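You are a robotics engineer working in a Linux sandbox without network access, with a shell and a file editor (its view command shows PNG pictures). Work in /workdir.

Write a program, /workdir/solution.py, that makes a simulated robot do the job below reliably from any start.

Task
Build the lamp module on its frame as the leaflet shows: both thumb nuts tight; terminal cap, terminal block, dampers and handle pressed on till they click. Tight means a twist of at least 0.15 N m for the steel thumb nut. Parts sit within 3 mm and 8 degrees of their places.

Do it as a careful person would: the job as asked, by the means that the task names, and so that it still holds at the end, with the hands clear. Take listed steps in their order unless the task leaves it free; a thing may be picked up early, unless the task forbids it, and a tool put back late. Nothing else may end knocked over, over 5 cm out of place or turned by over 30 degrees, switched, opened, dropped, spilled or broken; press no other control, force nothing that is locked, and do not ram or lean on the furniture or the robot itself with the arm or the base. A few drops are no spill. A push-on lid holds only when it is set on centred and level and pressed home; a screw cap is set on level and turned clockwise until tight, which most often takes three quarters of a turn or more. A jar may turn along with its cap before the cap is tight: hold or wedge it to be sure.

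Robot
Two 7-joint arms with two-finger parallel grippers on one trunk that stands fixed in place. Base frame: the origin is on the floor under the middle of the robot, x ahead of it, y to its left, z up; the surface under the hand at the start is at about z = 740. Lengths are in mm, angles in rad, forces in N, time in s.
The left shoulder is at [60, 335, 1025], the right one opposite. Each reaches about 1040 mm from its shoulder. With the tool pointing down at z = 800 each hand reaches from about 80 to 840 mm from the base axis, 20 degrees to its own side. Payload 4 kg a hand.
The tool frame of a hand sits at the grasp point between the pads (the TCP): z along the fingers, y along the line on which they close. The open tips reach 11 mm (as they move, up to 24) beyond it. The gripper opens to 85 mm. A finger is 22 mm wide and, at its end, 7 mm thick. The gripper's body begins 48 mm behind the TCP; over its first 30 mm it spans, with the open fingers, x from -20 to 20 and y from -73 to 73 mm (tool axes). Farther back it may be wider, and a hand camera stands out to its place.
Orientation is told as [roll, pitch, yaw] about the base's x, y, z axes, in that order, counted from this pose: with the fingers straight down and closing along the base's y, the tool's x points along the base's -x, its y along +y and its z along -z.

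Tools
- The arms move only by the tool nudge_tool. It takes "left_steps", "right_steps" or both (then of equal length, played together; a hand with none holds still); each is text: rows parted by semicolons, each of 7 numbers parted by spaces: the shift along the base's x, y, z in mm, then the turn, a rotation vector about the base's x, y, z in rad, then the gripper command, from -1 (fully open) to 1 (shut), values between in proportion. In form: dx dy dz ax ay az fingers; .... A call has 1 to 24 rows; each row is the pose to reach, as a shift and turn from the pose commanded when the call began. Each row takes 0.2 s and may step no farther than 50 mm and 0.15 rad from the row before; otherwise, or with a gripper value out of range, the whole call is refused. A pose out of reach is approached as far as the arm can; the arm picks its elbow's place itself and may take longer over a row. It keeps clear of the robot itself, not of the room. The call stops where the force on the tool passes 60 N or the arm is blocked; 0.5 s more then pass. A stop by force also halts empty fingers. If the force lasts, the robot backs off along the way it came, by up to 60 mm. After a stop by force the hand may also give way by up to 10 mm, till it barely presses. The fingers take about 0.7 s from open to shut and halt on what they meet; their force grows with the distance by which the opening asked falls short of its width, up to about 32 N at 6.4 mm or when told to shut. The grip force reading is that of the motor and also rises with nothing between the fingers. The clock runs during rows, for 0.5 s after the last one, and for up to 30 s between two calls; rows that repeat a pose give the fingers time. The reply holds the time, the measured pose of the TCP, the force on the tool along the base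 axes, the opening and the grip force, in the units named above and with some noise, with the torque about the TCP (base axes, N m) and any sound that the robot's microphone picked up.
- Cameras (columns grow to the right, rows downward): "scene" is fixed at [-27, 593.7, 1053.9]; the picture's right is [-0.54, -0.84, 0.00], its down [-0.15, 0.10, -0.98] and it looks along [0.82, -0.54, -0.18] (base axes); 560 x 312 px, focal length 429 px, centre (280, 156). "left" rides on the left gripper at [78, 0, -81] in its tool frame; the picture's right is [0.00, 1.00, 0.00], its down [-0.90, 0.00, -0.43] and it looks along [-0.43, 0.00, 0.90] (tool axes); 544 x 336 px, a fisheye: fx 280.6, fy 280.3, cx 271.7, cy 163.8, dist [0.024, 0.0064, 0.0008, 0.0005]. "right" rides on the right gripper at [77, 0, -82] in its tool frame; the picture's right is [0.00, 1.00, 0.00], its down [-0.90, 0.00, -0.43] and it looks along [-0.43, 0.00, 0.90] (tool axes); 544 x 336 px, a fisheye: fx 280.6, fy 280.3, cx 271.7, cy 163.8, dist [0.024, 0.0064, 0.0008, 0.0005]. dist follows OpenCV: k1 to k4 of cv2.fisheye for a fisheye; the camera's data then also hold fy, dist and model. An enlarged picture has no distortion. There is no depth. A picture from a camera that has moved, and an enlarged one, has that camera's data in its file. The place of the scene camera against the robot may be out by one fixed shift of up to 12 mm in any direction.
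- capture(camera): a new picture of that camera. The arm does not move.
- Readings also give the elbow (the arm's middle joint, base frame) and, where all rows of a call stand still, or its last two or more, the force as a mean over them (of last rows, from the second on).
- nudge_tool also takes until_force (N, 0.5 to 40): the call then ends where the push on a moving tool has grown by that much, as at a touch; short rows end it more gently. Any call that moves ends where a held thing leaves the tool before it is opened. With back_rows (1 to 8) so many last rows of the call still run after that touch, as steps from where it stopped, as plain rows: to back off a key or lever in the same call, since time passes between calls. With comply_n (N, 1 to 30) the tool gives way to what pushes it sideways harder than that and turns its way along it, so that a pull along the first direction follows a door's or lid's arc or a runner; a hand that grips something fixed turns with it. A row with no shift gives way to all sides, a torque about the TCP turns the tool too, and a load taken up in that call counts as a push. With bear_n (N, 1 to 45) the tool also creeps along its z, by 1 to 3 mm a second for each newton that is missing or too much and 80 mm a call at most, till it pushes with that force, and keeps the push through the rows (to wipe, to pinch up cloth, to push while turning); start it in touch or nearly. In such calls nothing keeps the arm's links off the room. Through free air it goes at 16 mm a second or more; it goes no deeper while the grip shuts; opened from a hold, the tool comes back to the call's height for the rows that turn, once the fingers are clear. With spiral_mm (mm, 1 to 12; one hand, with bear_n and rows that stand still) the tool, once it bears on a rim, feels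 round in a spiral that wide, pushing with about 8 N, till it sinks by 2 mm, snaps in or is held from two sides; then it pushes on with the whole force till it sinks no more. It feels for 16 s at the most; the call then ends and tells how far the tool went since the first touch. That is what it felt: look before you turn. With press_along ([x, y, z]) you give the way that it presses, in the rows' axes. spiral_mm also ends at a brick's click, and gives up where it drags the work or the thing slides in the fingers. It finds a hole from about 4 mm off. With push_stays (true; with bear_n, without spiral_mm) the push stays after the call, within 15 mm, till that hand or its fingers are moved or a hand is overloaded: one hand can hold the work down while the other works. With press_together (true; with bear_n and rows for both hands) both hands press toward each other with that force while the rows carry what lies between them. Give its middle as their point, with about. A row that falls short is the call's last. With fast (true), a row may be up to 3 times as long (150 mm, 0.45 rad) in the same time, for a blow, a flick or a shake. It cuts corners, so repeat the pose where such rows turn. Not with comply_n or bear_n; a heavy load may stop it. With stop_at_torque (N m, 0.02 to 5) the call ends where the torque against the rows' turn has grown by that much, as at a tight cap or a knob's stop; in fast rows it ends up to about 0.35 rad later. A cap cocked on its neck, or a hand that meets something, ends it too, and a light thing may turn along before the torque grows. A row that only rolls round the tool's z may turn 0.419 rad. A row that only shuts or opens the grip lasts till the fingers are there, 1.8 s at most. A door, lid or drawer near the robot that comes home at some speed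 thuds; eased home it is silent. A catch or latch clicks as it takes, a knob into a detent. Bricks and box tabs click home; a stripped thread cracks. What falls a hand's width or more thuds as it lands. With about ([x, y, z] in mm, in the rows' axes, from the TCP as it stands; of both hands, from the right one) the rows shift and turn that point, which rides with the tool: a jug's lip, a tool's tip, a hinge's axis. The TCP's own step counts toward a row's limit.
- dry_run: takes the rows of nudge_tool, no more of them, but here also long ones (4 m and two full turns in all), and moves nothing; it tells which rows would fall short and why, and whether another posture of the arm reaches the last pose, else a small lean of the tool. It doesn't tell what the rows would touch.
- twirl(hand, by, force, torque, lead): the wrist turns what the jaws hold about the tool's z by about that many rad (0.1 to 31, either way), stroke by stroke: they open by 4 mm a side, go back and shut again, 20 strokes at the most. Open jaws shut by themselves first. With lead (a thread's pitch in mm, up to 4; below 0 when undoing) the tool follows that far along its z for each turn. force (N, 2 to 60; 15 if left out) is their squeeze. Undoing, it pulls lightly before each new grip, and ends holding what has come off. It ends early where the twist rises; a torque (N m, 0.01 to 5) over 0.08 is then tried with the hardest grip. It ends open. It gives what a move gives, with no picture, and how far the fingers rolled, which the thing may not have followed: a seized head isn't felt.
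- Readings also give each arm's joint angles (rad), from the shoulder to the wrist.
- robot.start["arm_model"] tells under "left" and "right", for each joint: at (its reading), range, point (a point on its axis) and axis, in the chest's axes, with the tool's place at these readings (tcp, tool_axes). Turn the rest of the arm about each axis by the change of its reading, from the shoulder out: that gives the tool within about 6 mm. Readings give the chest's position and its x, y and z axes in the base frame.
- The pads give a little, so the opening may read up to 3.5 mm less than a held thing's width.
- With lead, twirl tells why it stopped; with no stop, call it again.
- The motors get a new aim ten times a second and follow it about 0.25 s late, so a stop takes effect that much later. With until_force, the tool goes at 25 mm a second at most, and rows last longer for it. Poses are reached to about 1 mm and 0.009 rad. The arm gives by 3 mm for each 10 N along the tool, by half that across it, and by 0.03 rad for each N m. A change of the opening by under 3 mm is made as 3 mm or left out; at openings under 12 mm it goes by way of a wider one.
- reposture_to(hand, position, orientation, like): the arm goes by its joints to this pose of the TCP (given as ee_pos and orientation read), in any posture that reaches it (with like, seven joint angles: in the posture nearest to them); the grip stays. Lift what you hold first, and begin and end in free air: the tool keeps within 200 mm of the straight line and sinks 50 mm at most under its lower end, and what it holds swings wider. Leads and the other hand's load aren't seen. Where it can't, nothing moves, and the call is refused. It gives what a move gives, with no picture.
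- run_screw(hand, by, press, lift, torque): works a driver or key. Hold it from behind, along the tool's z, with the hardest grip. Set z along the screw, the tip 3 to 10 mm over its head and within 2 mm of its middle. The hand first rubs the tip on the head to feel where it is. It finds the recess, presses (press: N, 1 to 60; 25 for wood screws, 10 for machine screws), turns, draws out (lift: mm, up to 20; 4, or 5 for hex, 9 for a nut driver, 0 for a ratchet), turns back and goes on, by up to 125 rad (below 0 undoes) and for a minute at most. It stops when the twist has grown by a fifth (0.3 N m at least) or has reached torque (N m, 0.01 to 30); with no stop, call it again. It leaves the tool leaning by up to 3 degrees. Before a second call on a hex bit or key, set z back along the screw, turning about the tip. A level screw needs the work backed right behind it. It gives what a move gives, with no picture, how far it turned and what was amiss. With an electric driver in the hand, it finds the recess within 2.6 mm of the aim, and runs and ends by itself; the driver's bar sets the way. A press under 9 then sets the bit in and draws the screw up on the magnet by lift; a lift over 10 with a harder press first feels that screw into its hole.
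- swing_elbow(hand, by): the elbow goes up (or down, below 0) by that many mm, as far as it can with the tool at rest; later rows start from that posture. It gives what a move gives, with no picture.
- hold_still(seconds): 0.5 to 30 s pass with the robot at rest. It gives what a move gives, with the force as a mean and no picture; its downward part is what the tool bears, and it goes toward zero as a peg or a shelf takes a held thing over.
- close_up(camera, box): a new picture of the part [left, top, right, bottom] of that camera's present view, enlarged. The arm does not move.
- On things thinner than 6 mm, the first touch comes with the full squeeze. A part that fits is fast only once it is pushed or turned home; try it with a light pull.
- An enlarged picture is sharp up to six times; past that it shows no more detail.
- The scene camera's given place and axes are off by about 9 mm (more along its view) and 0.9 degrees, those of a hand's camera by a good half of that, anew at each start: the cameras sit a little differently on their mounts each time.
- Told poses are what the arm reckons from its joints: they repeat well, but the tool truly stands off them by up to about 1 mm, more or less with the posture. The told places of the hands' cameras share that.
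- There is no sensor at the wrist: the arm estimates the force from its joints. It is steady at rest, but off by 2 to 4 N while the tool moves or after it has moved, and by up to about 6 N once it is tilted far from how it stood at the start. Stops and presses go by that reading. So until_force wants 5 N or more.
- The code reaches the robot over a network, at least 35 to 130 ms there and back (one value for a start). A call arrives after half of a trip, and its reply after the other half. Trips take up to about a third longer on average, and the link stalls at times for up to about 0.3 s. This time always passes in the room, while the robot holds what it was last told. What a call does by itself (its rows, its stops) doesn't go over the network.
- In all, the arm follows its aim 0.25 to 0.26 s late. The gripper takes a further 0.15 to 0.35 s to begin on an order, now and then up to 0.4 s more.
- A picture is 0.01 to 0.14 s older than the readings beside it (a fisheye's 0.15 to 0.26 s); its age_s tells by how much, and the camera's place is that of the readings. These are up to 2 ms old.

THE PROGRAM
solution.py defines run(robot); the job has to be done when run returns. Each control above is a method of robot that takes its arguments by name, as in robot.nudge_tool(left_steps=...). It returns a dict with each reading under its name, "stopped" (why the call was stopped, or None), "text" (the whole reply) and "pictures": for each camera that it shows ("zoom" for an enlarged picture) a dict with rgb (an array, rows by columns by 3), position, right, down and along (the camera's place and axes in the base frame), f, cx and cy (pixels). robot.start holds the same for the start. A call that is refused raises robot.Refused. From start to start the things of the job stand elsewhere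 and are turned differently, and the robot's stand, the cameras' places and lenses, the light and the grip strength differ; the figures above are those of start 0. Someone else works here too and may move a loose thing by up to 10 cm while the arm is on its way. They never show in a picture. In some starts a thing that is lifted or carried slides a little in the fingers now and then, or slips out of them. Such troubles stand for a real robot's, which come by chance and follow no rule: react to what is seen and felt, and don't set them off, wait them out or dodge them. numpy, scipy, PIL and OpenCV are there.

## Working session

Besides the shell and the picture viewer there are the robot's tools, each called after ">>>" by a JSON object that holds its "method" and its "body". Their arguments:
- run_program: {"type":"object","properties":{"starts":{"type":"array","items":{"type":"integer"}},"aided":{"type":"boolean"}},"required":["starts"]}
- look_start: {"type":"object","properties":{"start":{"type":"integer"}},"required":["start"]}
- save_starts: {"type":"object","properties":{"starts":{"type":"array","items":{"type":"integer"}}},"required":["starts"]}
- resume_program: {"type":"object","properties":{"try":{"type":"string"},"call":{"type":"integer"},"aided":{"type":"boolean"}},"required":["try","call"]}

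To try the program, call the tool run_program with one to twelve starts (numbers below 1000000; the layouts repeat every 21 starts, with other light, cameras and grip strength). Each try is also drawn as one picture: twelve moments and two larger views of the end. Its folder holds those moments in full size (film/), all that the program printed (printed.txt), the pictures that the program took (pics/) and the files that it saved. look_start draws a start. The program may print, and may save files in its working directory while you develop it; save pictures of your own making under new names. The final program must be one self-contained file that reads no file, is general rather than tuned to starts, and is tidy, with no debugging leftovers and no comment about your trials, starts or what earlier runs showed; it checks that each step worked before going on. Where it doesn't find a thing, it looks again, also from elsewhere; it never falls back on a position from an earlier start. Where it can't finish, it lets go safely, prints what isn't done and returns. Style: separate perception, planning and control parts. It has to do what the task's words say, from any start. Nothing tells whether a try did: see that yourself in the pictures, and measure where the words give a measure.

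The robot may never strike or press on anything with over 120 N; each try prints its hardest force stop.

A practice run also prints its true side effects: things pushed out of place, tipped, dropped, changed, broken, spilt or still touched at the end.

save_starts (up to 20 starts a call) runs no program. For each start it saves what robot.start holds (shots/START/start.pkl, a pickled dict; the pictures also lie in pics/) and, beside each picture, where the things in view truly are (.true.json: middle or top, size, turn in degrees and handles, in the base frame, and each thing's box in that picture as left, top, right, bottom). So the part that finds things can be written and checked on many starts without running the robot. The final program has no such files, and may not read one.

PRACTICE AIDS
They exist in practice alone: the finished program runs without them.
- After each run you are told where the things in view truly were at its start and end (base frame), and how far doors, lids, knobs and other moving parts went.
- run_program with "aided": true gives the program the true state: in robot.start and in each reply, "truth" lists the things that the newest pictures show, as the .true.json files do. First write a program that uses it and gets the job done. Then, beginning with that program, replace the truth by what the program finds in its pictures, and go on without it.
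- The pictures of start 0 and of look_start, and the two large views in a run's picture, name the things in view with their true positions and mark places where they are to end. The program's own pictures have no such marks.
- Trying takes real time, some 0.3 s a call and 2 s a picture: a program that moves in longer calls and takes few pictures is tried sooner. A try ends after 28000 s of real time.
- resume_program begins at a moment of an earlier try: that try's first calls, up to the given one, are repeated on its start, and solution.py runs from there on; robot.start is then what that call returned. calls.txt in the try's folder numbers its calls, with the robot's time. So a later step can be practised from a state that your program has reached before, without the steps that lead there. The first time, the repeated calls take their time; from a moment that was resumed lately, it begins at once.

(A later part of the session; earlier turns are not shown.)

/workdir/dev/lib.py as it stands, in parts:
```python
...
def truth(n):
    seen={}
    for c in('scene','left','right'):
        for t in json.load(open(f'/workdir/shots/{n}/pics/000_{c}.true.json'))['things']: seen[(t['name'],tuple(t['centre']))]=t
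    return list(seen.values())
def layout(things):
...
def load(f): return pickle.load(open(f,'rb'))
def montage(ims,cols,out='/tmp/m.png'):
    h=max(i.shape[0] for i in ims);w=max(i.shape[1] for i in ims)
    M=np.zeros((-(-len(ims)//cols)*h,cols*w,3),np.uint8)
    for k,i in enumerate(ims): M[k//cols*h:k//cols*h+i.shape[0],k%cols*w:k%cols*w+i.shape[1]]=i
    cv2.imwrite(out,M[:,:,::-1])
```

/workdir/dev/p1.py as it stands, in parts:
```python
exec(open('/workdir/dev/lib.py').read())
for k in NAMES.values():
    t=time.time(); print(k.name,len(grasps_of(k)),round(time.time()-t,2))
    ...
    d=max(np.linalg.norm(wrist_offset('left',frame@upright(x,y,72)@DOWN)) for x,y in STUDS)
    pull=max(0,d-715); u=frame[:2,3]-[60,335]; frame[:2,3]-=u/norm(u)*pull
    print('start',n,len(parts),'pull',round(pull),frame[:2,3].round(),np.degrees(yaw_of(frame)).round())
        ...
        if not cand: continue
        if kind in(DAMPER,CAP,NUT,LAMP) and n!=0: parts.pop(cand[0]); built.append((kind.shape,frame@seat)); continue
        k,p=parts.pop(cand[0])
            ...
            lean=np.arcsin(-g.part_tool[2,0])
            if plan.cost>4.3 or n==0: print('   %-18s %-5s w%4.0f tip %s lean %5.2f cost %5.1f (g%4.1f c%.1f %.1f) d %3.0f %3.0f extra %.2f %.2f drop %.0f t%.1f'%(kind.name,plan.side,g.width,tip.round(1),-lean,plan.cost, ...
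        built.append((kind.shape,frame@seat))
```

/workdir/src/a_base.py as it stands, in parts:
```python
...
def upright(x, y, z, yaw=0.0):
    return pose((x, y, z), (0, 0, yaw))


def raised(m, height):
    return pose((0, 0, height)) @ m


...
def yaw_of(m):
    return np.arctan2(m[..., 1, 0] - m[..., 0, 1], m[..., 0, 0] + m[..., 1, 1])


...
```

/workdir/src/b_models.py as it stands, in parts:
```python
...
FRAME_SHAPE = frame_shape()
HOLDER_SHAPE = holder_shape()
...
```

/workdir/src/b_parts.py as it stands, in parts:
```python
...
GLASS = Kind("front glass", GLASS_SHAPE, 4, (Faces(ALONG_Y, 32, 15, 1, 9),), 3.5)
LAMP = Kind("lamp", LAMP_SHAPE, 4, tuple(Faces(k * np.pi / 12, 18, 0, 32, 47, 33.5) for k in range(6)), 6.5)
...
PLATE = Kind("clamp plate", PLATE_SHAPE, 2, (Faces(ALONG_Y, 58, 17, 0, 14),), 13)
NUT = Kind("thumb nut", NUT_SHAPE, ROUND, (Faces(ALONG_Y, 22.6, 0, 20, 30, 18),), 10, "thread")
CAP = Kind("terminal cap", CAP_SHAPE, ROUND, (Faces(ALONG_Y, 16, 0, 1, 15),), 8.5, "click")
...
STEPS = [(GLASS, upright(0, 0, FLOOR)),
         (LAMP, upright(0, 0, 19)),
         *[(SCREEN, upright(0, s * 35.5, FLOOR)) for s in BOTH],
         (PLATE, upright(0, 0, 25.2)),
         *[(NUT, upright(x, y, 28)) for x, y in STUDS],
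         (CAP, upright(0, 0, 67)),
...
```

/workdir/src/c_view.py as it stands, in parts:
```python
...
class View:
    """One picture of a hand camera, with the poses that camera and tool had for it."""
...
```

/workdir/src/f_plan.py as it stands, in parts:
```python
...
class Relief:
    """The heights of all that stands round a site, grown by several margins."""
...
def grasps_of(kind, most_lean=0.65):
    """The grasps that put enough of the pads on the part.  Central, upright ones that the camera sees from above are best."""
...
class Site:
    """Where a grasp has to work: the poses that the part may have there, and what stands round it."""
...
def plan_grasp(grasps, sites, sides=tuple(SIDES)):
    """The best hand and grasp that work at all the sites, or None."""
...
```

>>> {"method": "run_program", "body": {"starts": [0,1,2,3,4,5,6,7,14,15], "aided": true}}

```text
start 0: the program ran to its end; ended at 56 s after 45 calls; force stops 0; side effects: none; picture: runs/014_start0/film.png
truly, at the start (base frame, mm): lamp frame middle [716.0, 60.0, 759.0], turned -100.0 degrees; front glass middle [589.0, 195.0, 745.0], turned -60.0 degrees; vent screen middle [732.0, -183.0, 762.0], turned 7.0 degrees; vent screen middle [736.0, -218.0, 762.0], turned 7.0 degrees; reflector lamp middle [688.0, 227.0, 768.0], turned -103.0 degrees; clamp plate middle [792.0, 352.0, 747.0], turned -57.0 degrees; air duct middle [740.0, -255.0, 764.0], turned 7.0 degrees; hour counter card middle [745.0, -292.0, 762.0], turned 7.0 degrees; steel thumb nut middle [536.0, 168.0, 755.0], turned -117.0 degrees; blue damper middle [576.0, -90.0, 748.0], turned -83.0 degrees; steel thumb nut middle [712.0, 386.0, 755.0], turned -94.0 degrees; blue damper middle [633.0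, -126.0, 748.0], turned -124.0 degrees; terminal cap middle [845.0, 163.0, 748.0], turned -98.0 degrees; terminal block middle [803.0, -67.0, 752.0], turned -56.0 degrees; lamp handle middle [557.0, -155.0, 759.0], turned -73.0 degrees; slotted parts holder middle [738.0, -238.0, 748.0], turned -83.0 degrees
truly, at the end (base frame, mm): lamp frame middle [716.0, 60.0, 759.0], turned -100.0 degrees; front glass middle [589.0, 195.0, 745.0], turned -60.0 degrees; vent screen middle [732.0, -183.0, 762.0], turned 7.0 degrees; vent screen middle [736.0, -218.0, 762.0], turned 7.0 degrees; reflector lamp middle [688.0, 227.0, 768.0], turned -103.0 degrees; clamp plate middle [792.0, 352.0, 747.0], turned -57.0 degrees; air duct middle [740.0, -255.0, 764.0], turned 7.0 degrees; hour counter card middle [745.0, -292.0, 762.0], turned 7.0 degrees; steel thumb nut middle [536.0, 168.0, 755.0], turned -117.0 degrees; blue damper middle [576.0, -90.0, 748.0], turned -83.0 degrees; steel thumb nut middle [712.0, 386.0, 755.0], turned -94.0 degrees; blue damper middle [633.0, -126.0, 748.0], turned -124.0 degrees; terminal cap middle [845.0, 163.0, 748.0], turned -98.0 degrees; terminal block middle [803.0, -67.0, 752.0], turned -56.0 degrees; lamp handle middle [557.0, -155.0, 759.0], turned -73.0 degrees; slotted parts holder middle [738.0, -238.0, 748.0], turned -83.0 degrees
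{'left_ee_pos': [434.8, 149.2, 1063.3], 'left_orientation': [0.0, 0.0, 0.0], 'left_joint angles': [-0.01, 0.321, -0.635, 1.484, 0.192, 1.4, 2.508], 'right_ee_pos': [495.9, -304.1, 1051.4], 'right_orientation': [0.0, -0.002, -0.002], 'right_joint angles': [-0.644, 0.557, -1.185, 1.44, 0.515, 1.484, 2.609], 'chest position': [-0.0, 0.1, 1024.8]}
right calibrated 0.7578674055145525 [ 1.3 -2.2  2.6]
left calibrated 0.8065049449095464 [ 3.3  8.  -5.2]

start 1: the program ran to its end; ended at 52 s after 45 calls; force stops 0; side effects: none; picture: runs/014_start1/film.png
truly, at the start (base frame, mm): lamp frame middle [693.0, 31.0, 759.0], turned -62.0 degrees; front glass middle [561.0, 85.0, 745.0], turned -117.0 degrees; vent screen middle [758.0, -179.0, 762.0], turned -2.0 degrees; vent screen middle [756.0, -214.0, 762.0], turned -2.0 degrees; reflector lamp middle [746.0, 177.0, 768.0], turned -105.0 degrees; clamp plate middle [790.0, 308.0, 747.0], turned -94.0 degrees; air duct middle [755.0, -252.0, 764.0], turned -2.0 degrees; hour counter card middle [754.0, -289.0, 762.0], turned -2.0 degrees; steel thumb nut middle [674.0, 297.0, 755.0], turned -85.0 degrees; blue damper middle [593.0, -114.0, 748.0], turned -104.0 degrees; steel thumb nut middle [592.0, 331.0, 755.0], turned -55.0 degrees; blue damper middle [565.0, -165.0, 748.0], turned -105.0 degrees; terminal cap middle [858.0, 118.0, 748.0], turned -70.0 degrees; terminal block middle [650.0, -136.0, 752.0], turned -90.0 degrees; lamp handle middle [665.0, -231.0, 759.0], turned -54.0 degrees; slotted parts holder middle [756.0, -234.0, 748.0], turned -92.0 degrees
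truly, at the end (base frame, mm): lamp frame middle [693.0, 31.0, 759.0], turned -62.0 degrees; front glass middle [561.0, 85.0, 745.0], turned -117.0 degrees; vent screen middle [758.0, -179.0, 762.0], turned -2.0 degrees; vent screen middle [756.0, -214.0, 762.0], turned -2.0 degrees; reflector lamp middle [746.0, 177.0, 768.0], turned -105.0 degrees; clamp plate middle [790.0, 308.0, 747.0], turned -94.0 degrees; air duct middle [755.0, -252.0, 764.0], turned -2.0 degrees; hour counter card middle [754.0, -289.0, 762.0], turned -2.0 degrees; steel thumb nut middle [674.0, 297.0, 755.0], turned -85.0 degrees; blue damper middle [593.0, -114.0, 748.0], turned -104.0 degrees; steel thumb nut middle [592.0, 331.0, 755.0], turned -55.0 degrees; blue damper middle [565.0, -165.0, 748.0], turned -105.0 degrees; terminal cap middle [858.0, 118.0, 748.0], turned -70.0 degrees; terminal block middle [650.0, -136.0, 752.0], turned -90.0 degrees; lamp handle middle [665.0, -231.0, 759.0], turned -54.0 degrees; slotted parts holder middle [756.0, -234.0, 748.0], turned -92.0 degrees
{'left_ee_pos': [528.4, 126.3, 1008.8], 'left_orientation': [0.0, 0.0, 0.0], 'left_joint angles': [0.061, 0.586, -0.621, 1.283, 0.335, 1.375, 2.475], 'right_ee_pos': [524.3, -344.1, 1010.8], 'right_orientation': [0.0, -0.002, -0.002], 'right_joint angles': [-0.691, 0.684, -1.211, 1.443, 0.641, 1.449, 2.621], 'chest position': [-0.1, 0.1, 1025.0]}
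right calibrated 0.7824089535130814 [-8.6 -3.2  8.4]
left calibrated 0.7039285248993113 [2.8 2.8 0.2]

start 2: the program ran to its end; ended at 53 s after 45 calls; force stops 0; side effects: none; picture: runs/014_start2/film.png
truly, at the start (base frame, mm): lamp frame middle [729.0, 22.0, 759.0], turned -98.0 degrees; front glass middle [621.0, 175.0, 745.0], turned -100.0 degrees; vent screen middle [748.0, -180.0, 762.0], turned -6.0 degrees; vent screen middle [744.0, -215.0, 762.0], turned -6.0 degrees; reflector lamp middle [605.0, 84.0, 768.0], turned -80.0 degrees; clamp plate middle [764.0, 310.0, 747.0], turned -111.0 degrees; air duct middle [741.0, -253.0, 764.0], turned -6.0 degrees; hour counter card middle [737.0, -289.0, 762.0], turned -6.0 degrees; steel thumb nut middle [644.0, 270.0, 755.0], turned -101.0 degrees; blue damper middle [543.0, -41.0, 748.0], turned -74.0 degrees; steel thumb nut middle [597.0, 374.0, 755.0], turned -67.0 degrees; blue damper middle [577.0, -93.0, 748.0], turned -108.0 degrees; terminal cap middle [689.0, 167.0, 748.0], turned -94.0 degrees; terminal block middle [621.0, -22.0, 752.0], turned -98.0 degrees; lamp handle middle [656.0, -195.0, 759.0], turned -66.0 degrees; slotted parts holder middle [742.0, -235.0, 748.0], turned -96.0 degrees
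truly, at the end (base frame, mm): lamp frame middle [729.0, 22.0, 759.0], turned -98.0 degrees; front glass middle [621.0, 175.0, 745.0], turned -100.0 degrees; vent screen middle [748.0, -180.0, 762.0], turned -6.0 degrees; vent screen middle [744.0, -215.0, 762.0], turned -6.0 degrees; reflector lamp middle [605.0, 84.0, 768.0], turned -80.0 degrees; clamp plate middle [764.0, 310.0, 747.0], turned -111.0 degrees; air duct middle [741.0, -253.0, 764.0], turned -6.0 degrees; hour counter card middle [737.0, -289.0, 762.0], turned -6.0 degrees; steel thumb nut middle [644.0, 270.0, 755.0], turned -101.0 degrees; blue damper middle [543.0, -41.0, 748.0], turned -74.0 degrees; steel thumb nut middle [597.0, 374.0, 755.0], turned -67.0 degrees; blue damper middle [577.0, -93.0, 748.0], turned -108.0 degrees; terminal cap middle [689.0, 167.0, 748.0], turned -94.0 degrees; terminal block middle [621.0, -22.0, 752.0], turned -98.0 degrees; lamp handle middle [656.0, -195.0, 759.0], turned -66.0 degrees; slotted parts holder middle [742.0, -235.0, 748.0], turned -96.0 degrees
{'left_ee_pos': [514.8, 173.7, 1019.4], 'left_orientation': [0.0, 0.0, 0.0], 'left_joint angles': [-0.04, 0.501, -0.604, 1.374, 0.283, 1.351, 2.574], 'right_ee_pos': [489.7, -235.7, 1056.6], 'right_orientation': [0.0, 0.0, -0.002], 'right_joint angles': [-0.443, 0.518, -1.086, 1.417, 0.456, 1.475, 2.512], 'chest position': [0.3, 0.0, 1024.7]}
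right calibrated 0.6560261313739127 [ -2.1   1.5 -10.2]
left calibrated 0.8326833189301168 [ 1.2 -3.2  1.8]

start 3: the program ran to its end; ended at 52 s after 45 calls; force stops 0; side effects: none; picture: runs/014_start3/film.png
truly, at the start (base frame, mm): lamp frame middle [682.0, 59.0, 759.0], turned -102.0 degrees; front glass middle [625.0, 231.0, 745.0], turned -62.0 degrees; vent screen middle [754.0, -183.0, 762.0], turned 13.0 degrees; vent screen middle [762.0, -217.0, 762.0], turned 13.0 degrees; reflector lamp middle [690.0, 198.0, 768.0], turned -92.0 degrees; clamp plate middle [713.0, 362.0, 747.0], turned -61.0 degrees; air duct middle [771.0, -254.0, 764.0], turned 13.0 degrees; hour counter card middle [779.0, -290.0, 762.0], turned 13.0 degrees; steel thumb nut middle [533.0, 266.0, 755.0], turned -69.0 degrees; blue damper middle [590.0, 6.0, 748.0], turned -70.0 degrees; steel thumb nut middle [629.0, 375.0, 755.0], turned -74.0 degrees; blue damper middle [545.0, -120.0, 748.0], turned -66.0 degrees; terminal cap middle [795.0, 149.0, 748.0], turned -104.0 degrees; terminal block middle [657.0, -76.0, 752.0], turned -109.0 degrees; lamp handle middle [628.0, -258.0, 759.0], turned -122.0 degrees; slotted parts holder middle [766.0, -236.0, 748.0], turned -77.0 degrees
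truly, at the end (base frame, mm): lamp frame middle [682.0, 59.0, 759.0], turned -102.0 degrees; front glass middle [625.0, 231.0, 745.0], turned -62.0 degrees; vent screen middle [754.0, -183.0, 762.0], turned 13.0 degrees; vent screen middle [762.0, -217.0, 762.0], turned 13.0 degrees; reflector lamp middle [690.0, 198.0, 768.0], turned -92.0 degrees; clamp plate middle [713.0, 362.0, 747.0], turned -61.0 degrees; air duct middle [771.0, -254.0, 764.0], turned 13.0 degrees; hour counter card middle [779.0, -290.0, 762.0], turned 13.0 degrees; steel thumb nut middle [533.0, 266.0, 755.0], turned -69.0 degrees; blue damper middle [590.0, 6.0, 748.0], turned -70.0 degrees; steel thumb nut middle [629.0, 375.0, 755.0], turned -74.0 degrees; blue damper middle [545.0, -120.0, 748.0], turned -66.0 degrees; terminal cap middle [795.0, 149.0, 748.0], turned -104.0 degrees; terminal block middle [657.0, -76.0, 752.0], turned -109.0 degrees; lamp handle middle [628.0, -258.0, 759.0], turned -122.0 degrees; slotted parts holder middle [766.0, -236.0, 748.0], turned -77.0 degrees
{'left_ee_pos': [492.3, 230.2, 1036.7], 'left_orientation': [0.0, 0.0, 0.0], 'left_joint angles': [-0.089, 0.374, -0.454, 1.466, 0.166, 1.339, 2.765], 'right_ee_pos': [506.3, -198.5, 1023.1], 'right_orientation': [0.0, 0.0, 0.0], 'right_joint angles': [-0.262, 0.548, -0.918, 1.414, 0.435, 1.389, 2.48], 'chest position': [-0.0, -0.0, 1024.8]}
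right calibrated 0.7768501933194409 [  0.2  -2.3 -10.9]
left calibrated 0.742690431696974 [ 1.9 -1.4  1.3]

start 4: the program ran to its end; ended at 55 s after 45 calls; force stops 0; side effects: none; picture: runs/014_start4/film.png
truly, at the start (base frame, mm): lamp frame middle [725.0, 68.0, 759.0], turned -72.0 degrees; front glass middle [561.0, 106.0, 745.0], turned -98.0 degrees; vent screen middle [762.0, -116.0, 762.0], turned -9.0 degrees; vent screen middle [756.0, -150.0, 762.0], turned -9.0 degrees; reflector lamp middle [716.0, 209.0, 768.0], turned -94.0 degrees; clamp plate middle [749.0, 319.0, 747.0], turned -71.0 degrees; air duct middle [750.0, -188.0, 764.0], turned -9.0 degrees; hour counter card middle [744.0, -224.0, 762.0], turned -9.0 degrees; steel thumb nut middle [567.0, 221.0, 755.0], turned -124.0 degrees; blue damper middle [614.0, -73.0, 748.0], turned -76.0 degrees; steel thumb nut middle [531.0, 314.0, 755.0], turned -88.0 degrees; blue damper middle [606.0, -198.0, 748.0], turned -106.0 degrees; terminal cap middle [836.0, 217.0, 748.0], turned -123.0 degrees; terminal block middle [556.0, -4.0, 752.0], turned -62.0 degrees; lamp handle middle [537.0, -139.0, 759.0], turned -58.0 degrees
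truly, at the end (base frame, mm): lamp frame middle [725.0, 68.0, 759.0], turned -72.0 degrees; front glass middle [561.0, 106.0, 745.0], turned -98.0 degrees; vent screen middle [762.0, -116.0, 762.0], turned -9.0 degrees; vent screen middle [756.0, -150.0, 762.0], turned -9.0 degrees; reflector lamp middle [716.0, 209.0, 768.0], turned -94.0 degrees; clamp plate middle [749.0, 319.0, 747.0], turned -71.0 degrees; air duct middle [750.0, -188.0, 764.0], turned -9.0 degrees; hour counter card middle [744.0, -224.0, 762.0], turned -9.0 degrees; steel thumb nut middle [567.0, 221.0, 755.0], turned -124.0 degrees; blue damper middle [614.0, -73.0, 748.0], turned -76.0 degrees; steel thumb nut middle [531.0, 314.0, 755.0], turned -88.0 degrees; blue damper middle [606.0, -198.0, 748.0], turned -106.0 degrees; terminal cap middle [836.0, 217.0, 748.0], turned -123.0 degrees; terminal block middle [556.0, -4.0, 752.0], turned -62.0 degrees; lamp handle middle [537.0, -139.0, 759.0], turned -58.0 degrees; slotted parts holder middle [753.0, -170.0, 748.0], turned -99.0 degrees
{'left_ee_pos': [498.3, 217.0, 1063.0], 'left_orientation': [0.0, 0.0, 0.0], 'left_joint angles': [-0.023, 0.377, -0.41, 1.368, 0.148, 1.426, 2.759], 'right_ee_pos': [433.2, -154.0, 1065.4], 'right_orientation': [0.0, 0.002, 0.0], 'right_joint angles': [-0.103, 0.337, -0.761, 1.487, 0.232, 1.412, 2.475], 'chest position': [-0.0, -0.0, 1024.9]}
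right calibrated 0.7151311653475876 [ 0.4  2.1 -1.3]
left calibrated 0.7863401161956625 [-8.5 -0.9 -2.1]

start 5: the program ran to its end; ended at 53 s after 45 calls; force stops 0; side effects: none; picture: runs/014_start5/film.png
truly, at the start (base frame, mm): lamp frame middle [666.0, 55.0, 759.0], turned -118.0 degrees; front glass middle [664.0, 198.0, 745.0], turned -79.0 degrees; vent screen middle [769.0, -154.0, 762.0], turned -3.0 degrees; vent screen middle [767.0, -189.0, 762.0], turned -3.0 degrees; reflector lamp middle [829.0, 104.0, 768.0], turned -108.0 degrees; clamp plate middle [810.0, 317.0, 747.0], turned -99.0 degrees; air duct middle [765.0, -227.0, 764.0], turned -3.0 degrees; hour counter card middle [763.0, -264.0, 762.0], turned -3.0 degrees; steel thumb nut middle [568.0, 271.0, 755.0], turned -127.0 degrees; blue damper middle [574.0, -122.0, 748.0], turned -91.0 degrees; steel thumb nut middle [550.0, 322.0, 755.0], turned -127.0 degrees; blue damper middle [545.0, -45.0, 748.0], turned -105.0 degrees; terminal cap middle [740.0, 235.0, 748.0], turned -91.0 degrees; terminal block middle [791.0, -56.0, 752.0], turned -121.0 degrees; lamp handle middle [637.0, -215.0, 759.0], turned -96.0 degrees; slotted parts holder middle [766.0, -209.0, 748.0], turned -93.0 degrees
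truly, at the end (base frame, mm): lamp frame middle [666.0, 55.0, 759.0], turned -118.0 degrees; front glass middle [664.0, 198.0, 745.0], turned -79.0 degrees; vent screen middle [769.0, -154.0, 762.0], turned -3.0 degrees; vent screen middle [767.0, -189.0, 762.0], turned -3.0 degrees; reflector lamp middle [829.0, 104.0, 768.0], turned -108.0 degrees; clamp plate middle [810.0, 317.0, 747.0], turned -99.0 degrees; air duct middle [765.0, -227.0, 764.0], turned -3.0 degrees; hour counter card middle [763.0, -264.0, 762.0], turned -3.0 degrees; steel thumb nut middle [568.0, 271.0, 755.0], turned -127.0 degrees; blue damper middle [574.0, -122.0, 748.0], turned -91.0 degrees; steel thumb nut middle [550.0, 322.0, 755.0], turned -127.0 degrees; blue damper middle [545.0, -45.0, 748.0], turned -105.0 degrees; terminal cap middle [740.0, 235.0, 748.0], turned -91.0 degrees; terminal block middle [791.0, -56.0, 752.0], turned -121.0 degrees; lamp handle middle [637.0, -215.0, 759.0], turned -96.0 degrees; slotted parts holder middle [766.0, -209.0, 748.0], turned -93.0 degrees
{'left_ee_pos': [491.6, 232.8, 1046.6], 'left_orientation': [0.0, 0.0, 0.0], 'left_joint angles': [-0.473, 0.583, -1.199, 1.435, 0.541, 1.485, 2.431], 'right_ee_pos': [494.1, -227.4, 983.2], 'right_orientation': [0.002, 0.0, -0.002], 'right_joint angles': [-0.379, 0.565, -0.977, 1.566, 0.482, 1.271, 2.47], 'chest position': [-0.1, -0.0, 1024.8]}
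right calibrated 0.7935472633435596 [-5.5  0.9  2.5]
left calibrated 0.717477943464378 [-0.3  3.5  5. ]

start 6: the program ran to its end; ended at 53 s after 45 calls; force stops 0; side effects: none; picture: runs/014_start6/film.png
truly, at the start (base frame, mm): lamp frame middle [707.0, 63.0, 759.0], turned -63.0 degrees; front glass middle [550.0, 134.0, 745.0], turned -107.0 degrees; vent screen middle [753.0, -89.0, 762.0], turned 0.0 degrees; vent screen middle [753.0, -124.0, 762.0], turned 0.0 degrees; reflector lamp middle [683.0, 212.0, 768.0], turned -81.0 degrees; clamp plate middle [708.0, 368.0, 747.0], turned -57.0 degrees; air duct middle [753.0, -162.0, 764.0], turned 0.0 degrees; hour counter card middle [753.0, -199.0, 762.0], turned 0.0 degrees; steel thumb nut middle [696.0, 275.0, 755.0], turned -76.0 degrees; blue damper middle [647.0, -127.0, 748.0], turned -70.0 degrees; steel thumb nut middle [542.0, 246.0, 755.0], turned -115.0 degrees; blue damper middle [671.0, -73.0, 748.0], turned -68.0 degrees; terminal cap middle [792.0, 198.0, 748.0], turned -80.0 degrees; terminal block middle [573.0, -33.0, 752.0], turned -98.0 degrees; lamp handle middle [560.0, -201.0, 759.0], turned -105.0 degrees; slotted parts holder middle [753.0, -144.0, 748.0], turned -90.0 degrees
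truly, at the end (base frame, mm): lamp frame middle [707.0, 63.0, 759.0], turned -63.0 degrees; front glass middle [550.0, 134.0, 745.0], turned -107.0 degrees; vent screen middle [753.0, -89.0, 762.0], turned 0.0 degrees; vent screen middle [753.0, -124.0, 762.0], turned 0.0 degrees; reflector lamp middle [683.0, 212.0, 768.0], turned -81.0 degrees; clamp plate middle [708.0, 368.0, 747.0], turned -57.0 degrees; air duct middle [753.0, -162.0, 764.0], turned 0.0 degrees; hour counter card middle [753.0, -199.0, 762.0], turned 0.0 degrees; steel thumb nut middle [696.0, 275.0, 755.0], turned -76.0 degrees; blue damper middle [647.0, -127.0, 748.0], turned -70.0 degrees; steel thumb nut middle [542.0, 246.0, 755.0], turned -115.0 degrees; blue damper middle [671.0, -73.0, 748.0], turned -68.0 degrees; terminal cap middle [792.0, 198.0, 748.0], turned -80.0 degrees; terminal block middle [573.0, -33.0, 752.0], turned -98.0 degrees; lamp handle middle [560.0, -201.0, 759.0], turned -105.0 degrees; slotted parts holder middle [753.0, -144.0, 748.0], turned -90.0 degrees
{'left_ee_pos': [508.3, 191.8, 1018.4], 'left_orientation': [0.0, 0.0, 0.0], 'left_joint angles': [-0.269, 0.581, -0.974, 1.412, 0.478, 1.396, 2.435], 'right_ee_pos': [489.2, -237.3, 1018.1], 'right_orientation': [0.0, -0.002, -0.002], 'right_joint angles': [-0.452, 0.546, -1.075, 1.517, 0.487, 1.368, 2.48], 'chest position': [0.1, -0.1, 1024.7]}
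right calibrated 0.8300008173580896 [ 0.9 -1.7  6.3]
left calibrated 0.7953913429683357 [ 2.5 -1.2  4.8]

start 7: the program ran to its end; ended at 56 s after 45 calls; force stops 0; side effects: none; picture: runs/014_start7/film.png
truly, at the start (base frame, mm): lamp frame middle [699.0, 52.0, 759.0], turned -122.0 degrees; front glass middle [551.0, 143.0, 745.0], turned -101.0 degrees; vent screen middle [798.0, -175.0, 762.0], turned -25.0 degrees; vent screen middle [783.0, -207.0, 762.0], turned -25.0 degrees; reflector lamp middle [714.0, 229.0, 768.0], turned -94.0 degrees; clamp plate middle [769.0, 358.0, 747.0], turned -109.0 degrees; air duct middle [767.0, -241.0, 764.0], turned -25.0 degrees; hour counter card middle [751.0, -275.0, 762.0], turned -25.0 degrees; steel thumb nut middle [555.0, 216.0, 755.0], turned -89.0 degrees; blue damper middle [547.0, -113.0, 748.0], turned -103.0 degrees; steel thumb nut middle [559.0, 280.0, 755.0], turned -108.0 degrees; blue damper middle [654.0, -82.0, 748.0], turned -83.0 degrees; terminal cap middle [847.0, 103.0, 748.0], turned -110.0 degrees; terminal block middle [723.0, -90.0, 752.0], turned -71.0 degrees; lamp handle middle [600.0, -192.0, 759.0], turned -112.0 degrees; slotted parts holder middle [775.0, -225.0, 748.0], turned -115.0 degrees
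truly, at the end (base frame, mm): lamp frame middle [699.0, 52.0, 759.0], turned -122.0 degrees; front glass middle [551.0, 143.0, 745.0], turned -101.0 degrees; vent screen middle [798.0, -175.0, 762.0], turned -25.0 degrees; vent screen middle [783.0, -207.0, 762.0], turned -25.0 degrees; reflector lamp middle [714.0, 229.0, 768.0], turned -94.0 degrees; clamp plate middle [769.0, 358.0, 747.0], turned -109.0 degrees; air duct middle [767.0, -241.0, 764.0], turned -25.0 degrees; hour counter card middle [751.0, -275.0, 762.0], turned -25.0 degrees; steel thumb nut middle [555.0, 216.0, 755.0], turned -89.0 degrees; blue damper middle [547.0, -113.0, 748.0], turned -103.0 degrees; steel thumb nut middle [559.0, 280.0, 755.0], turned -108.0 degrees; blue damper middle [654.0, -82.0, 748.0], turned -83.0 degrees; terminal cap middle [847.0, 103.0, 748.0], turned -110.0 degrees; terminal block middle [723.0, -90.0, 752.0], turned -71.0 degrees; lamp handle middle [600.0, -192.0, 759.0], turned -112.0 degrees; slotted parts holder middle [775.0, -225.0, 748.0], turned -115.0 degrees
{'left_ee_pos': [442.4, 126.4, 1054.7], 'left_orientation': [0.0, 0.0, 0.0], 'left_joint angles': [0.155, 0.34, -0.471, 1.456, 0.155, 1.382, 2.508], 'right_ee_pos': [502.2, -209.2, 1049.6], 'right_orientation': [0.0, -0.002, -0.001], 'right_joint angles': [-0.265, 0.494, -0.871, 1.377, 0.375, 1.438, 2.548], 'chest position': [0.0, -0.1, 1024.8]}
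right calibrated 0.8226763370174186 [-7.  -0.1 -5.8]
left calibrated 0.7662990087878886 [-1.4  4.   1.2]

start 14: the program ran to its end; ended at 53 s after 45 calls; force stops 0; side effects: none; picture: runs/014_start14/film.png
truly, at the start (base frame, mm): lamp frame middle [693.0, 60.0, 759.0], turned -68.0 degrees; front glass middle [536.0, 129.0, 745.0], turned -107.0 degrees; vent screen middle [741.0, -183.0, 762.0], turned 20.0 degrees; vent screen middle [753.0, -216.0, 762.0], turned 20.0 degrees; reflector lamp middle [751.0, 213.0, 768.0], turned -93.0 degrees; clamp plate middle [747.0, 365.0, 747.0], turned -81.0 degrees; air duct middle [765.0, -252.0, 764.0], turned 20.0 degrees; hour counter card middle [778.0, -287.0, 762.0], turned 20.0 degrees; steel thumb nut middle [545.0, 247.0, 755.0], turned -53.0 degrees; blue damper middle [657.0, -131.0, 748.0], turned -127.0 degrees; steel thumb nut middle [664.0, 379.0, 755.0], turned -84.0 degrees; blue damper middle [580.0, -37.0, 748.0], turned -62.0 degrees; terminal cap middle [699.0, 246.0, 748.0], turned -93.0 degrees; terminal block middle [791.0, -71.0, 752.0], turned -82.0 degrees; lamp handle middle [539.0, -145.0, 759.0], turned -54.0 degrees
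truly, at the end (base frame, mm): lamp frame middle [693.0, 60.0, 759.0], turned -68.0 degrees; front glass middle [536.0, 129.0, 745.0], turned -107.0 degrees; vent screen middle [741.0, -183.0, 762.0], turned 20.0 degrees; vent screen middle [753.0, -216.0, 762.0], turned 20.0 degrees; reflector lamp middle [751.0, 213.0, 768.0], turned -93.0 degrees; clamp plate middle [747.0, 365.0, 747.0], turned -81.0 degrees; air duct middle [765.0, -252.0, 764.0], turned 20.0 degrees; hour counter card middle [778.0, -287.0, 762.0], turned 20.0 degrees; steel thumb nut middle [545.0, 247.0, 755.0], turned -53.0 degrees; blue damper middle [657.0, -131.0, 748.0], turned -127.0 degrees; steel thumb nut middle [664.0, 379.0, 755.0], turned -84.0 degrees; blue damper middle [580.0, -37.0, 748.0], turned -62.0 degrees; terminal cap middle [699.0, 246.0, 748.0], turned -93.0 degrees; terminal block middle [791.0, -71.0, 752.0], turned -82.0 degrees; lamp handle middle [539.0, -145.0, 759.0], turned -54.0 degrees; slotted parts holder middle [759.0, -235.0, 748.0], turned -70.0 degrees
{'left_ee_pos': [440.7, 130.3, 1080.9], 'left_orientation': [0.0, 0.002, 0.0], 'left_joint angles': [0.042, 0.349, -0.639, 1.391, 0.206, 1.47, 2.468], 'right_ee_pos': [297.3, -584.2, 1067.0], 'right_orientation': [-0.002, 0.002, -0.002], 'right_joint angles': [-0.859, 0.098, -0.044, 1.688, 0.007, 1.356, -2.328], 'chest position': [-0.0, -0.1, 1024.7]}
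right calibrated 0.5921960574025249 [ 3.7  2.6 -6.4]
left calibrated 0.7579790349796864 [0.3 2.8 3.9]

start 15: the program ran to its end; ended at 54 s after 45 calls; force stops 0; side effects: none; picture: runs/014_start15/film.png
truly, at the start (base frame, mm): lamp frame middle [728.0, 59.0, 759.0], turned -59.0 degrees; front glass middle [608.0, 157.0, 745.0], turned -116.0 degrees; vent screen middle [751.0, -148.0, 762.0], turned 4.0 degrees; vent screen middle [754.0, -183.0, 762.0], turned 4.0 degrees; reflector lamp middle [752.0, 203.0, 768.0], turned -83.0 degrees; clamp plate middle [824.0, 321.0, 747.0], turned -111.0 degrees; air duct middle [757.0, -221.0, 764.0], turned 4.0 degrees; hour counter card middle [759.0, -258.0, 762.0], turned 4.0 degrees; steel thumb nut middle [529.0, 209.0, 755.0], turned -121.0 degrees; blue damper middle [569.0, 20.0, 748.0], turned -57.0 degrees; steel thumb nut middle [728.0, 381.0, 755.0], turned -117.0 degrees; blue damper middle [555.0, -122.0, 748.0], turned -101.0 degrees; terminal cap middle [698.0, 253.0, 748.0], turned -106.0 degrees; terminal block middle [799.0, -80.0, 752.0], turned -107.0 degrees; lamp handle middle [555.0, -215.0, 759.0], turned -110.0 degrees; slotted parts holder middle [755.0, -203.0, 748.0], turned -86.0 degrees
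truly, at the end (base frame, mm): lamp frame middle [728.0, 59.0, 759.0], turned -59.0 degrees; front glass middle [608.0, 157.0, 745.0], turned -116.0 degrees; vent screen middle [751.0, -148.0, 762.0], turned 4.0 degrees; vent screen middle [754.0, -183.0, 762.0], turned 4.0 degrees; reflector lamp middle [752.0, 203.0, 768.0], turned -83.0 degrees; clamp plate middle [824.0, 321.0, 747.0], turned -111.0 degrees; air duct middle [757.0, -221.0, 764.0], turned 4.0 degrees; hour counter card middle [759.0, -258.0, 762.0], turned 4.0 degrees; steel thumb nut middle [529.0, 209.0, 755.0], turned -121.0 degrees; blue damper middle [569.0, 20.0, 748.0], turned -57.0 degrees; steel thumb nut middle [728.0, 381.0, 755.0], turned -117.0 degrees; blue damper middle [555.0, -122.0, 748.0], turned -101.0 degrees; terminal cap middle [698.0, 253.0, 748.0], turned -106.0 degrees; terminal block middle [799.0, -80.0, 752.0], turned -107.0 degrees; lamp handle middle [555.0, -215.0, 759.0], turned -110.0 degrees; slotted parts holder middle [755.0, -203.0, 748.0], turned -86.0 degrees
{'left_ee_pos': [422.8, 181.7, 1065.5], 'left_orientation': [0.0, -0.001, 0.0], 'left_joint angles': [-0.155, 0.267, -0.707, 1.553, 0.176, 1.386, 2.574], 'right_ee_pos': [486.2, -243.2, 1023.4], 'right_orientation': [0.002, -0.001, -0.003], 'right_joint angles': [-0.422, 0.485, -0.963, 1.518, 0.403, 1.347, 2.562], 'chest position': [-0.2, 0.0, 1024.9]}
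right calibrated 0.8370309550179337 [ 0.1 -5.  -7.3]
left calibrated 0.8322545217780962 [-1.1  3.  -8.1]
```

```bash
ls /workdir/runs
```

```text
002_start0
003_start0
004_start0
005_start18
006_start18
007_start18
008_start18
009_start18
010_start18
011_start18
012_start18
013_start18
014_start0
014_start1
014_start14
014_start15
014_start2
014_start3
014_start4
014_start5
014_start6
014_start7
```

```bash
cd /workdir
cat >> dev/lib.py <<'EOF'
def survey_views(n,run='014'):
    d=load(f'/workdir/runs/{run}_start{n}/survey.pkl')
    views=[View(dict(p,rgb=cv2.imdecode(p['rgb'],1)),*d['mounts'][s],gap) for s,p,gap in d['tiles']]
    seen={(t['name'],tuple(t['centre'])):t for t in d['truth']}
    return views,list(seen.values())
EOF
cat > /tmp/a.py <<'EOF'
exec(open('/workdir/dev/lib.py').read())
v,t=survey_views(0)
print(v[0].rgb.shape,v[0].focal)
montage([v[k].rgb for k in (0,3,8,1,4,7,2,5,6)],3)
EOF
python3 /tmp/a.py
```

```text
(544, 544, 3) [408.3 408.3]
```

View /tmp/m.png

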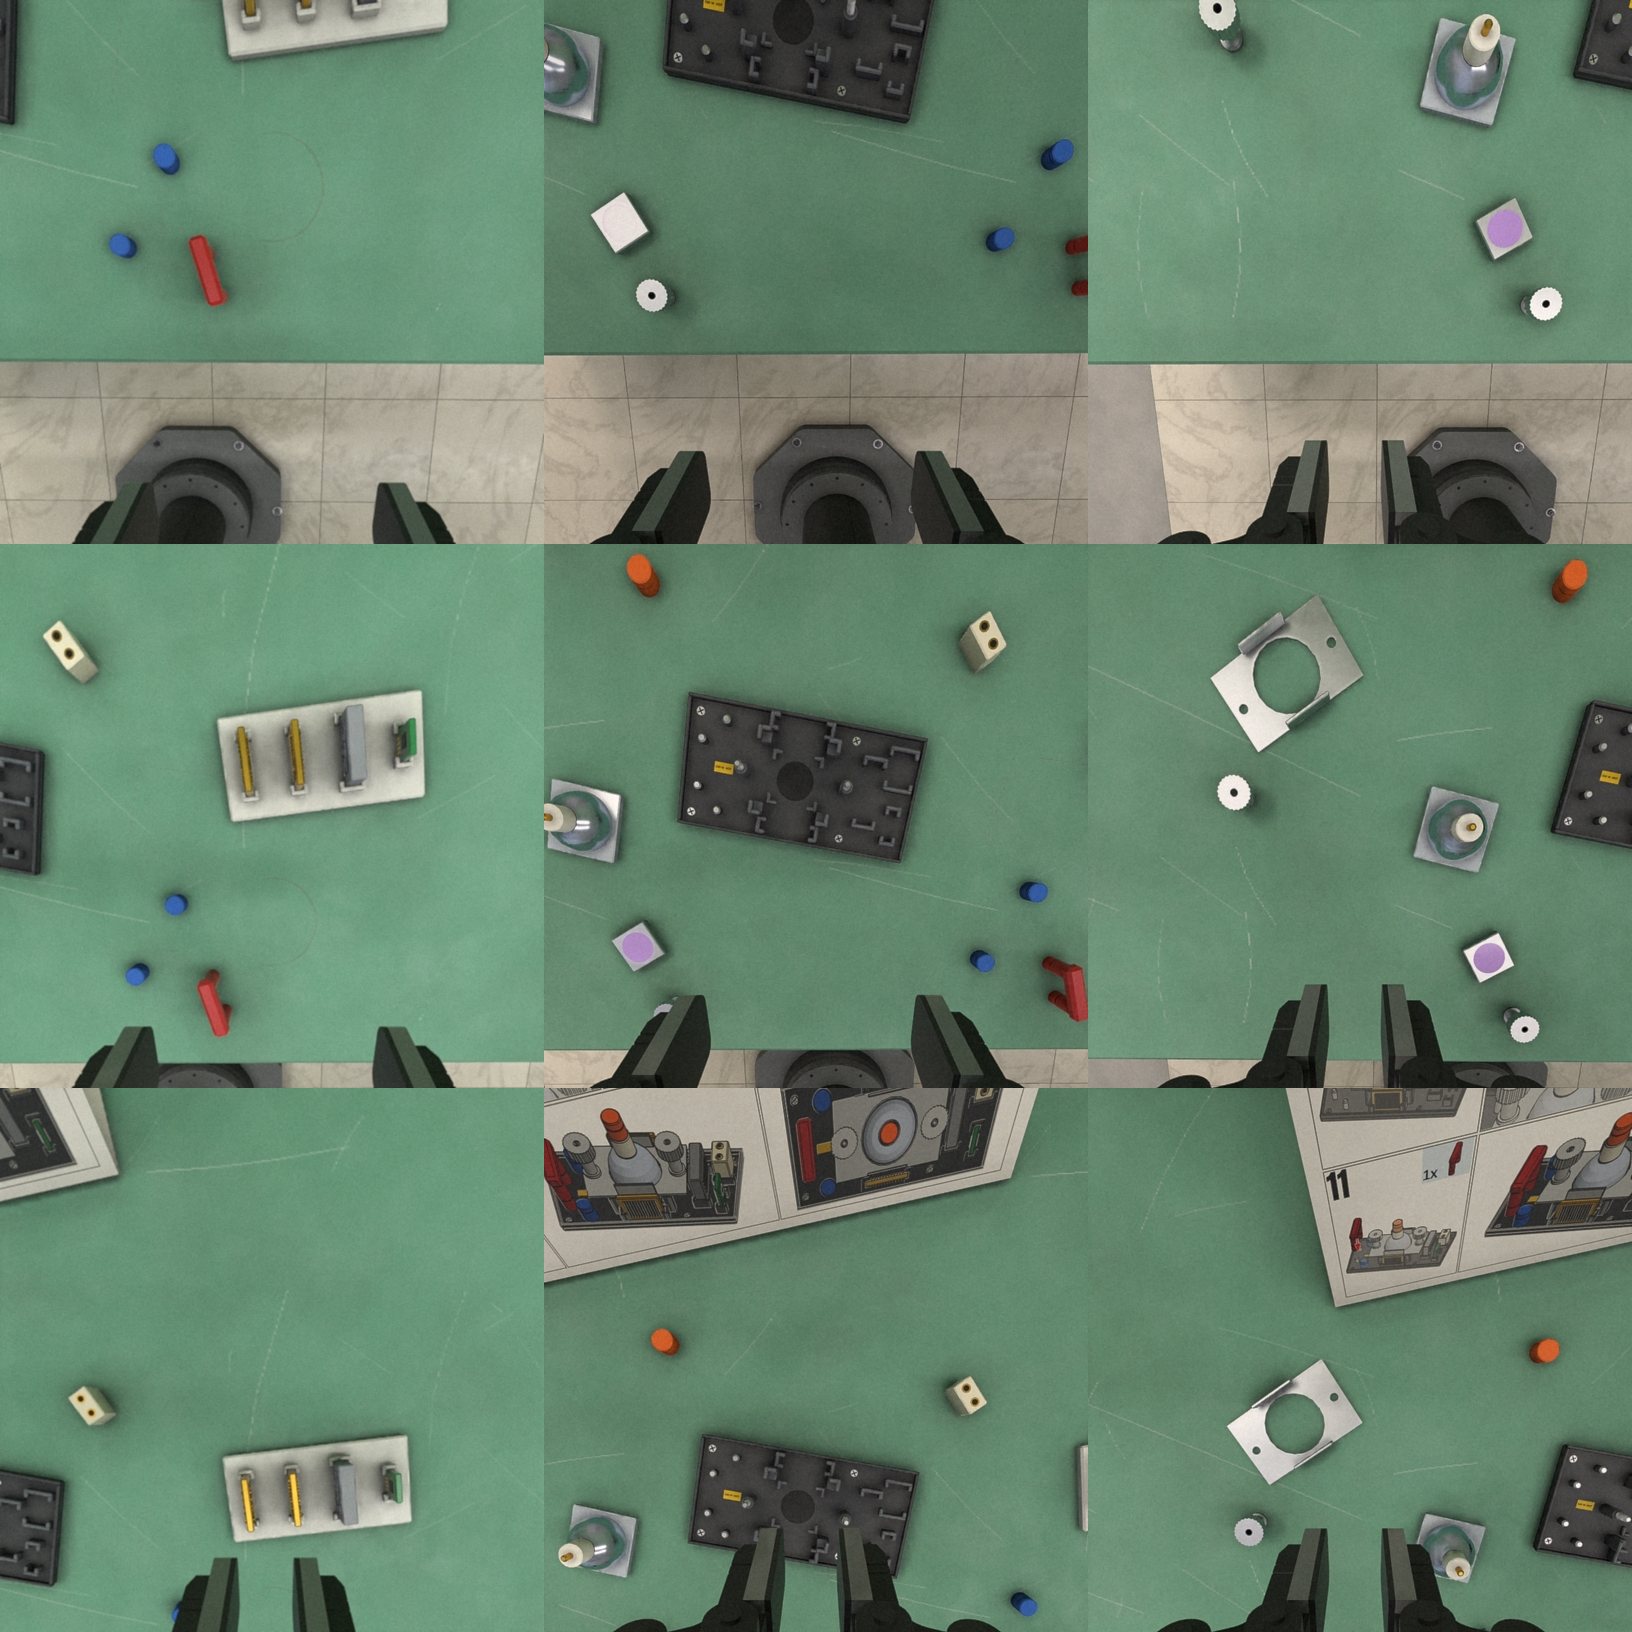

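```bash
cd /workdir && sed -e 's/pull=max(0,d-715)/pull=0/' -e 's/if kind in(DAMPER,CAP,NUT,LAMP) and n!=0/if kind in(NUT,LAMP,GLASS)/' -e 's/if plan.cost>4.3 or n==0/if plan.cost>5/' -e 's/^for k in NAMES.values():/for k in []:/' dev/p1.py > /tmp/p1.py && (python3 /tmp/p1.py 0 1 2 3 4 5 6 7 8 9 > /tmp/o1 & python3 /tmp/p1.py 10 11 12 13 14 15 16 17 18 19 > /tmp/o2; wait; cat /tmp/o1 /tmp/o2)
```

```text
3232
start 0 14 pull 0 [717.  63.] -100.0
   terminal block     left  w  24 tip [-8.   0.  18.5] lean  0.45 cost   5.4 (g 3.2 c0.0 0.4) d 727 721 extra 0.02 0.00 drop 0 t0.6
start 1 14 pull 0 [691.  34.] -62.0
   air duct           right w  11 tip [24.   0.  23.5] lean  0.00 cost   9.0 (g 7.2 c0.0 1.5) d 681 712 extra 0.00 0.00 drop 0 t0.4
start 2 14 pull 0 [729.  25.] -98.0
start 3 14 pull 0 [683.  62.] -102.0
start 4 14 pull 0 [724.  71.] -72.0
   air duct           right w  11 tip [24.   0.  23.5] lean  0.09 cost  12.1 (g 7.5 c0.0 4.0) d 660 718 extra 0.00 0.00 drop 0 t0.5
start 5 14 pull 0 [668.  58.] -118.0
   clamp plate        left  w  58 tip [-4.   0.   9.5] lean  0.27 cost   7.3 (g 1.7 c0.0 0.0) d 745 682 extra 0.07 0.00 drop 4 t0.7
start 6 14 pull 0 [705.  66.] -63.0
   air duct           right w  11 tip [24.   0.  23.5] lean  0.09 cost  11.7 (g 7.5 c0.0 4.0) d 667 707 extra 0.00 0.00 drop 0 t0.6
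start 7 14 pull 0 [701.  55.] -122.0
start 8 14 pull 0 [742.  76.] -114.0
   clamp plate NONE 0.1
start 9 14 pull 0 [678.  42.] -63.0
3232
start 10 14 pull 0 [669.  29.] -114.0
start 11 14 pull 0 [663.  45.] -86.0
start 12 14 pull 0 [678.  63.] -111.0
start 13 14 pull 0 [747.  76.] -116.0
   clamp plate NONE 0.1
start 14 14 pull 0 [692.  63.] -68.0
   air duct           right w  11 tip [24.   0.  23.5] lean  0.00 cost   9.4 (g 7.2 c0.0 1.5) d 691 719 extra 0.00 0.00 drop 0 t0.4
   terminal block     left  w  24 tip [-10.   0.  20.] lean  0.54 cost  12.9 (g 4.9 c0.0 1.5) d 750 646 extra 0.09 0.00 drop 0 t0.9
start 15 14 pull 0 [726.  62.] -59.0
   air duct           right w  11 tip [24.   0.  23.5] lean  0.09 cost  12.6 (g 7.5 c0.0 4.0) d 657 728 extra 0.00 0.02 drop 0 t0.3
   terminal block NONE 0.5
start 16 14 pull 0 [716.  29.] -121.0
start 17 14 pull 0 [680.  22.] -99.0
start 18 14 pull 0 [657.  30.] -74.0
start 19 14 pull 0 [689.  53.] -109.0
```

```bash
cd /workdir && cat > /tmp/p2.py <<'EOF'
exec(open('/workdir/dev/lib.py').read())
n=int(sys.argv[1])
frame0,holder,parts0=layout(truth(n))
print(n,frame0[:2,3],np.degrees(yaw_of(frame0)))
for dx,dy,dyaw in eval(sys.argv[2]):
    frame=upright(frame0[0,3]+dx,frame0[1,3]+dy,740,yaw_of(frame0)+np.radians(dyaw)); parts=list(parts0)
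    built=[(FRAME_SHAPE,frame),(HOLDER_SHAPE,holder)]; out=[]
    for kind,seat in STEPS:
        cand=[i for i,(k,p) in enumerate(parts) if k is kind]
        k,p=parts.pop(cand[0])
        if kind not in(NUT,LAMP,GLASS,CAP):
            obst=built+[(k.shape,q) for k,q in parts]
            drops=[0,2,4,6] if kind is PLATE else [0]
            places=np.array([raised(frame@seat@w,d) for d in drops for w in kind.turns]); ex=np.array([d*.3 for d in drops for w in kind.turns])
            sites=[Site(p@kind.turns,Relief(p,740,obst),True),Site(places,Relief(frame@seat,740,obst),False,ex)]
            plan=plan_grasp(grasps_of(kind),sites)
            out.append('%s %s'%(kind.name.split()[-1][:4],'NONE' if plan is None else '%s%4.1f'%(plan.side[0],plan.cost)))
        built.append((kind.shape,frame@seat))
    print((dx,dy,dyaw),' '.join(out),flush=True)
EOF
(python3 /tmp/p2.py 15 "[(-40,0,-20),(-28,-28,-20),(0,-40,-20),(-35,20,-20),(-40,0,0),(-28,-28,0),(0,0,-20)]" > /tmp/o1 & python3 /tmp/p2.py 13 "[(-40,0,20),(-28,-28,20),(-35,20,20),(-40,0,0),(-28,-28,0),(-35,20,0),(-40,0,10)]" > /tmp/o2; wait; cat /tmp/o1 /tmp/o2)
```

```text
15 [726.19736674  62.00008555] -59.00000000000001
(-40, 0, -20) scre r 2.8 scre r 2.9 plat l 4.9 duct r 1.9 bloc r 2.4 card r 3.7 damp l 3.0 damp l 3.1 hand l 1.9
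(-28, -28, -20) scre r 2.8 scre r 2.9 plat l 4.9 duct r 2.0 bloc r 2.6 card r 3.7 damp l 3.0 damp l 3.3 hand l 1.9
(0, -40, -20) scre r 2.8 scre r 2.9 plat l 4.9 duct r 2.9 bloc NONE card r 3.9 damp l 3.0 damp l 4.2 hand l 1.9
(-35, 20, -20) scre r 2.8 scre r 2.9 plat l 4.9 duct r 2.3 bloc r 2.8 card r 3.8 damp l 3.0 damp l 3.1 hand l 1.9
(-40, 0, 0) scre r 2.8 scre r 3.1 plat l 4.9 duct r 9.5 bloc NONE card r 4.2 damp l 3.1 damp l 3.0 hand l 1.9
(-28, -28, 0) scre r 2.8 scre r 3.1 plat l 4.9 duct r 9.4 bloc NONE card r 4.2 damp l 3.1 damp l 3.0 hand l 1.9
(0, 0, -20) scre r 2.8 scre r 3.2 plat l 4.9 duct r 4.0 bloc NONE card r 4.0 damp l 3.0 damp l 3.6 hand l 1.9
13 [746.53429901  76.14577916] -116.00000000000001
(-40, 0, 20) scre r 2.7 scre r 3.1 plat l 2.5 duct r 1.5 bloc r 1.4 card r 3.9 damp l 3.0 damp l 3.3 hand l 1.7
(-28, -28, 20) scre r 2.7 scre r 3.1 plat l 3.0 duct r 1.5 bloc r 1.4 card r 3.9 damp l 3.0 damp l 3.6 hand l 1.7
(-35, 20, 20) scre r 2.7 scre r 3.3 plat l 2.5 duct r 1.6 bloc r 1.4 card r 3.9 damp l 3.0 damp l 3.3 hand l 1.7
(-40, 0, 0) scre r 2.7 scre r 3.8 plat l 2.5 duct r 1.5 bloc r 1.1 card r 4.2 damp l 3.0 damp l 3.3 hand l 1.9
(-28, -28, 0) scre r 2.7 scre r 3.5 plat l 3.3 duct r 1.5 bloc r 1.1 card r 4.2 damp l 3.0 damp l 3.8 hand r 2.3
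(-35, 20, 0) scre r 3.0 scre r 4.4 plat l 2.5 duct r 1.5 bloc r 1.2 card r 4.2 damp l 3.0 damp l 3.3 hand l 1.8
(-40, 0, 10) scre r 2.7 scre r 3.3 plat l 2.5 duct r 1.5 bloc r 1.2 card r 3.9 damp l 3.1 damp l 3.3 hand l 1.7
```

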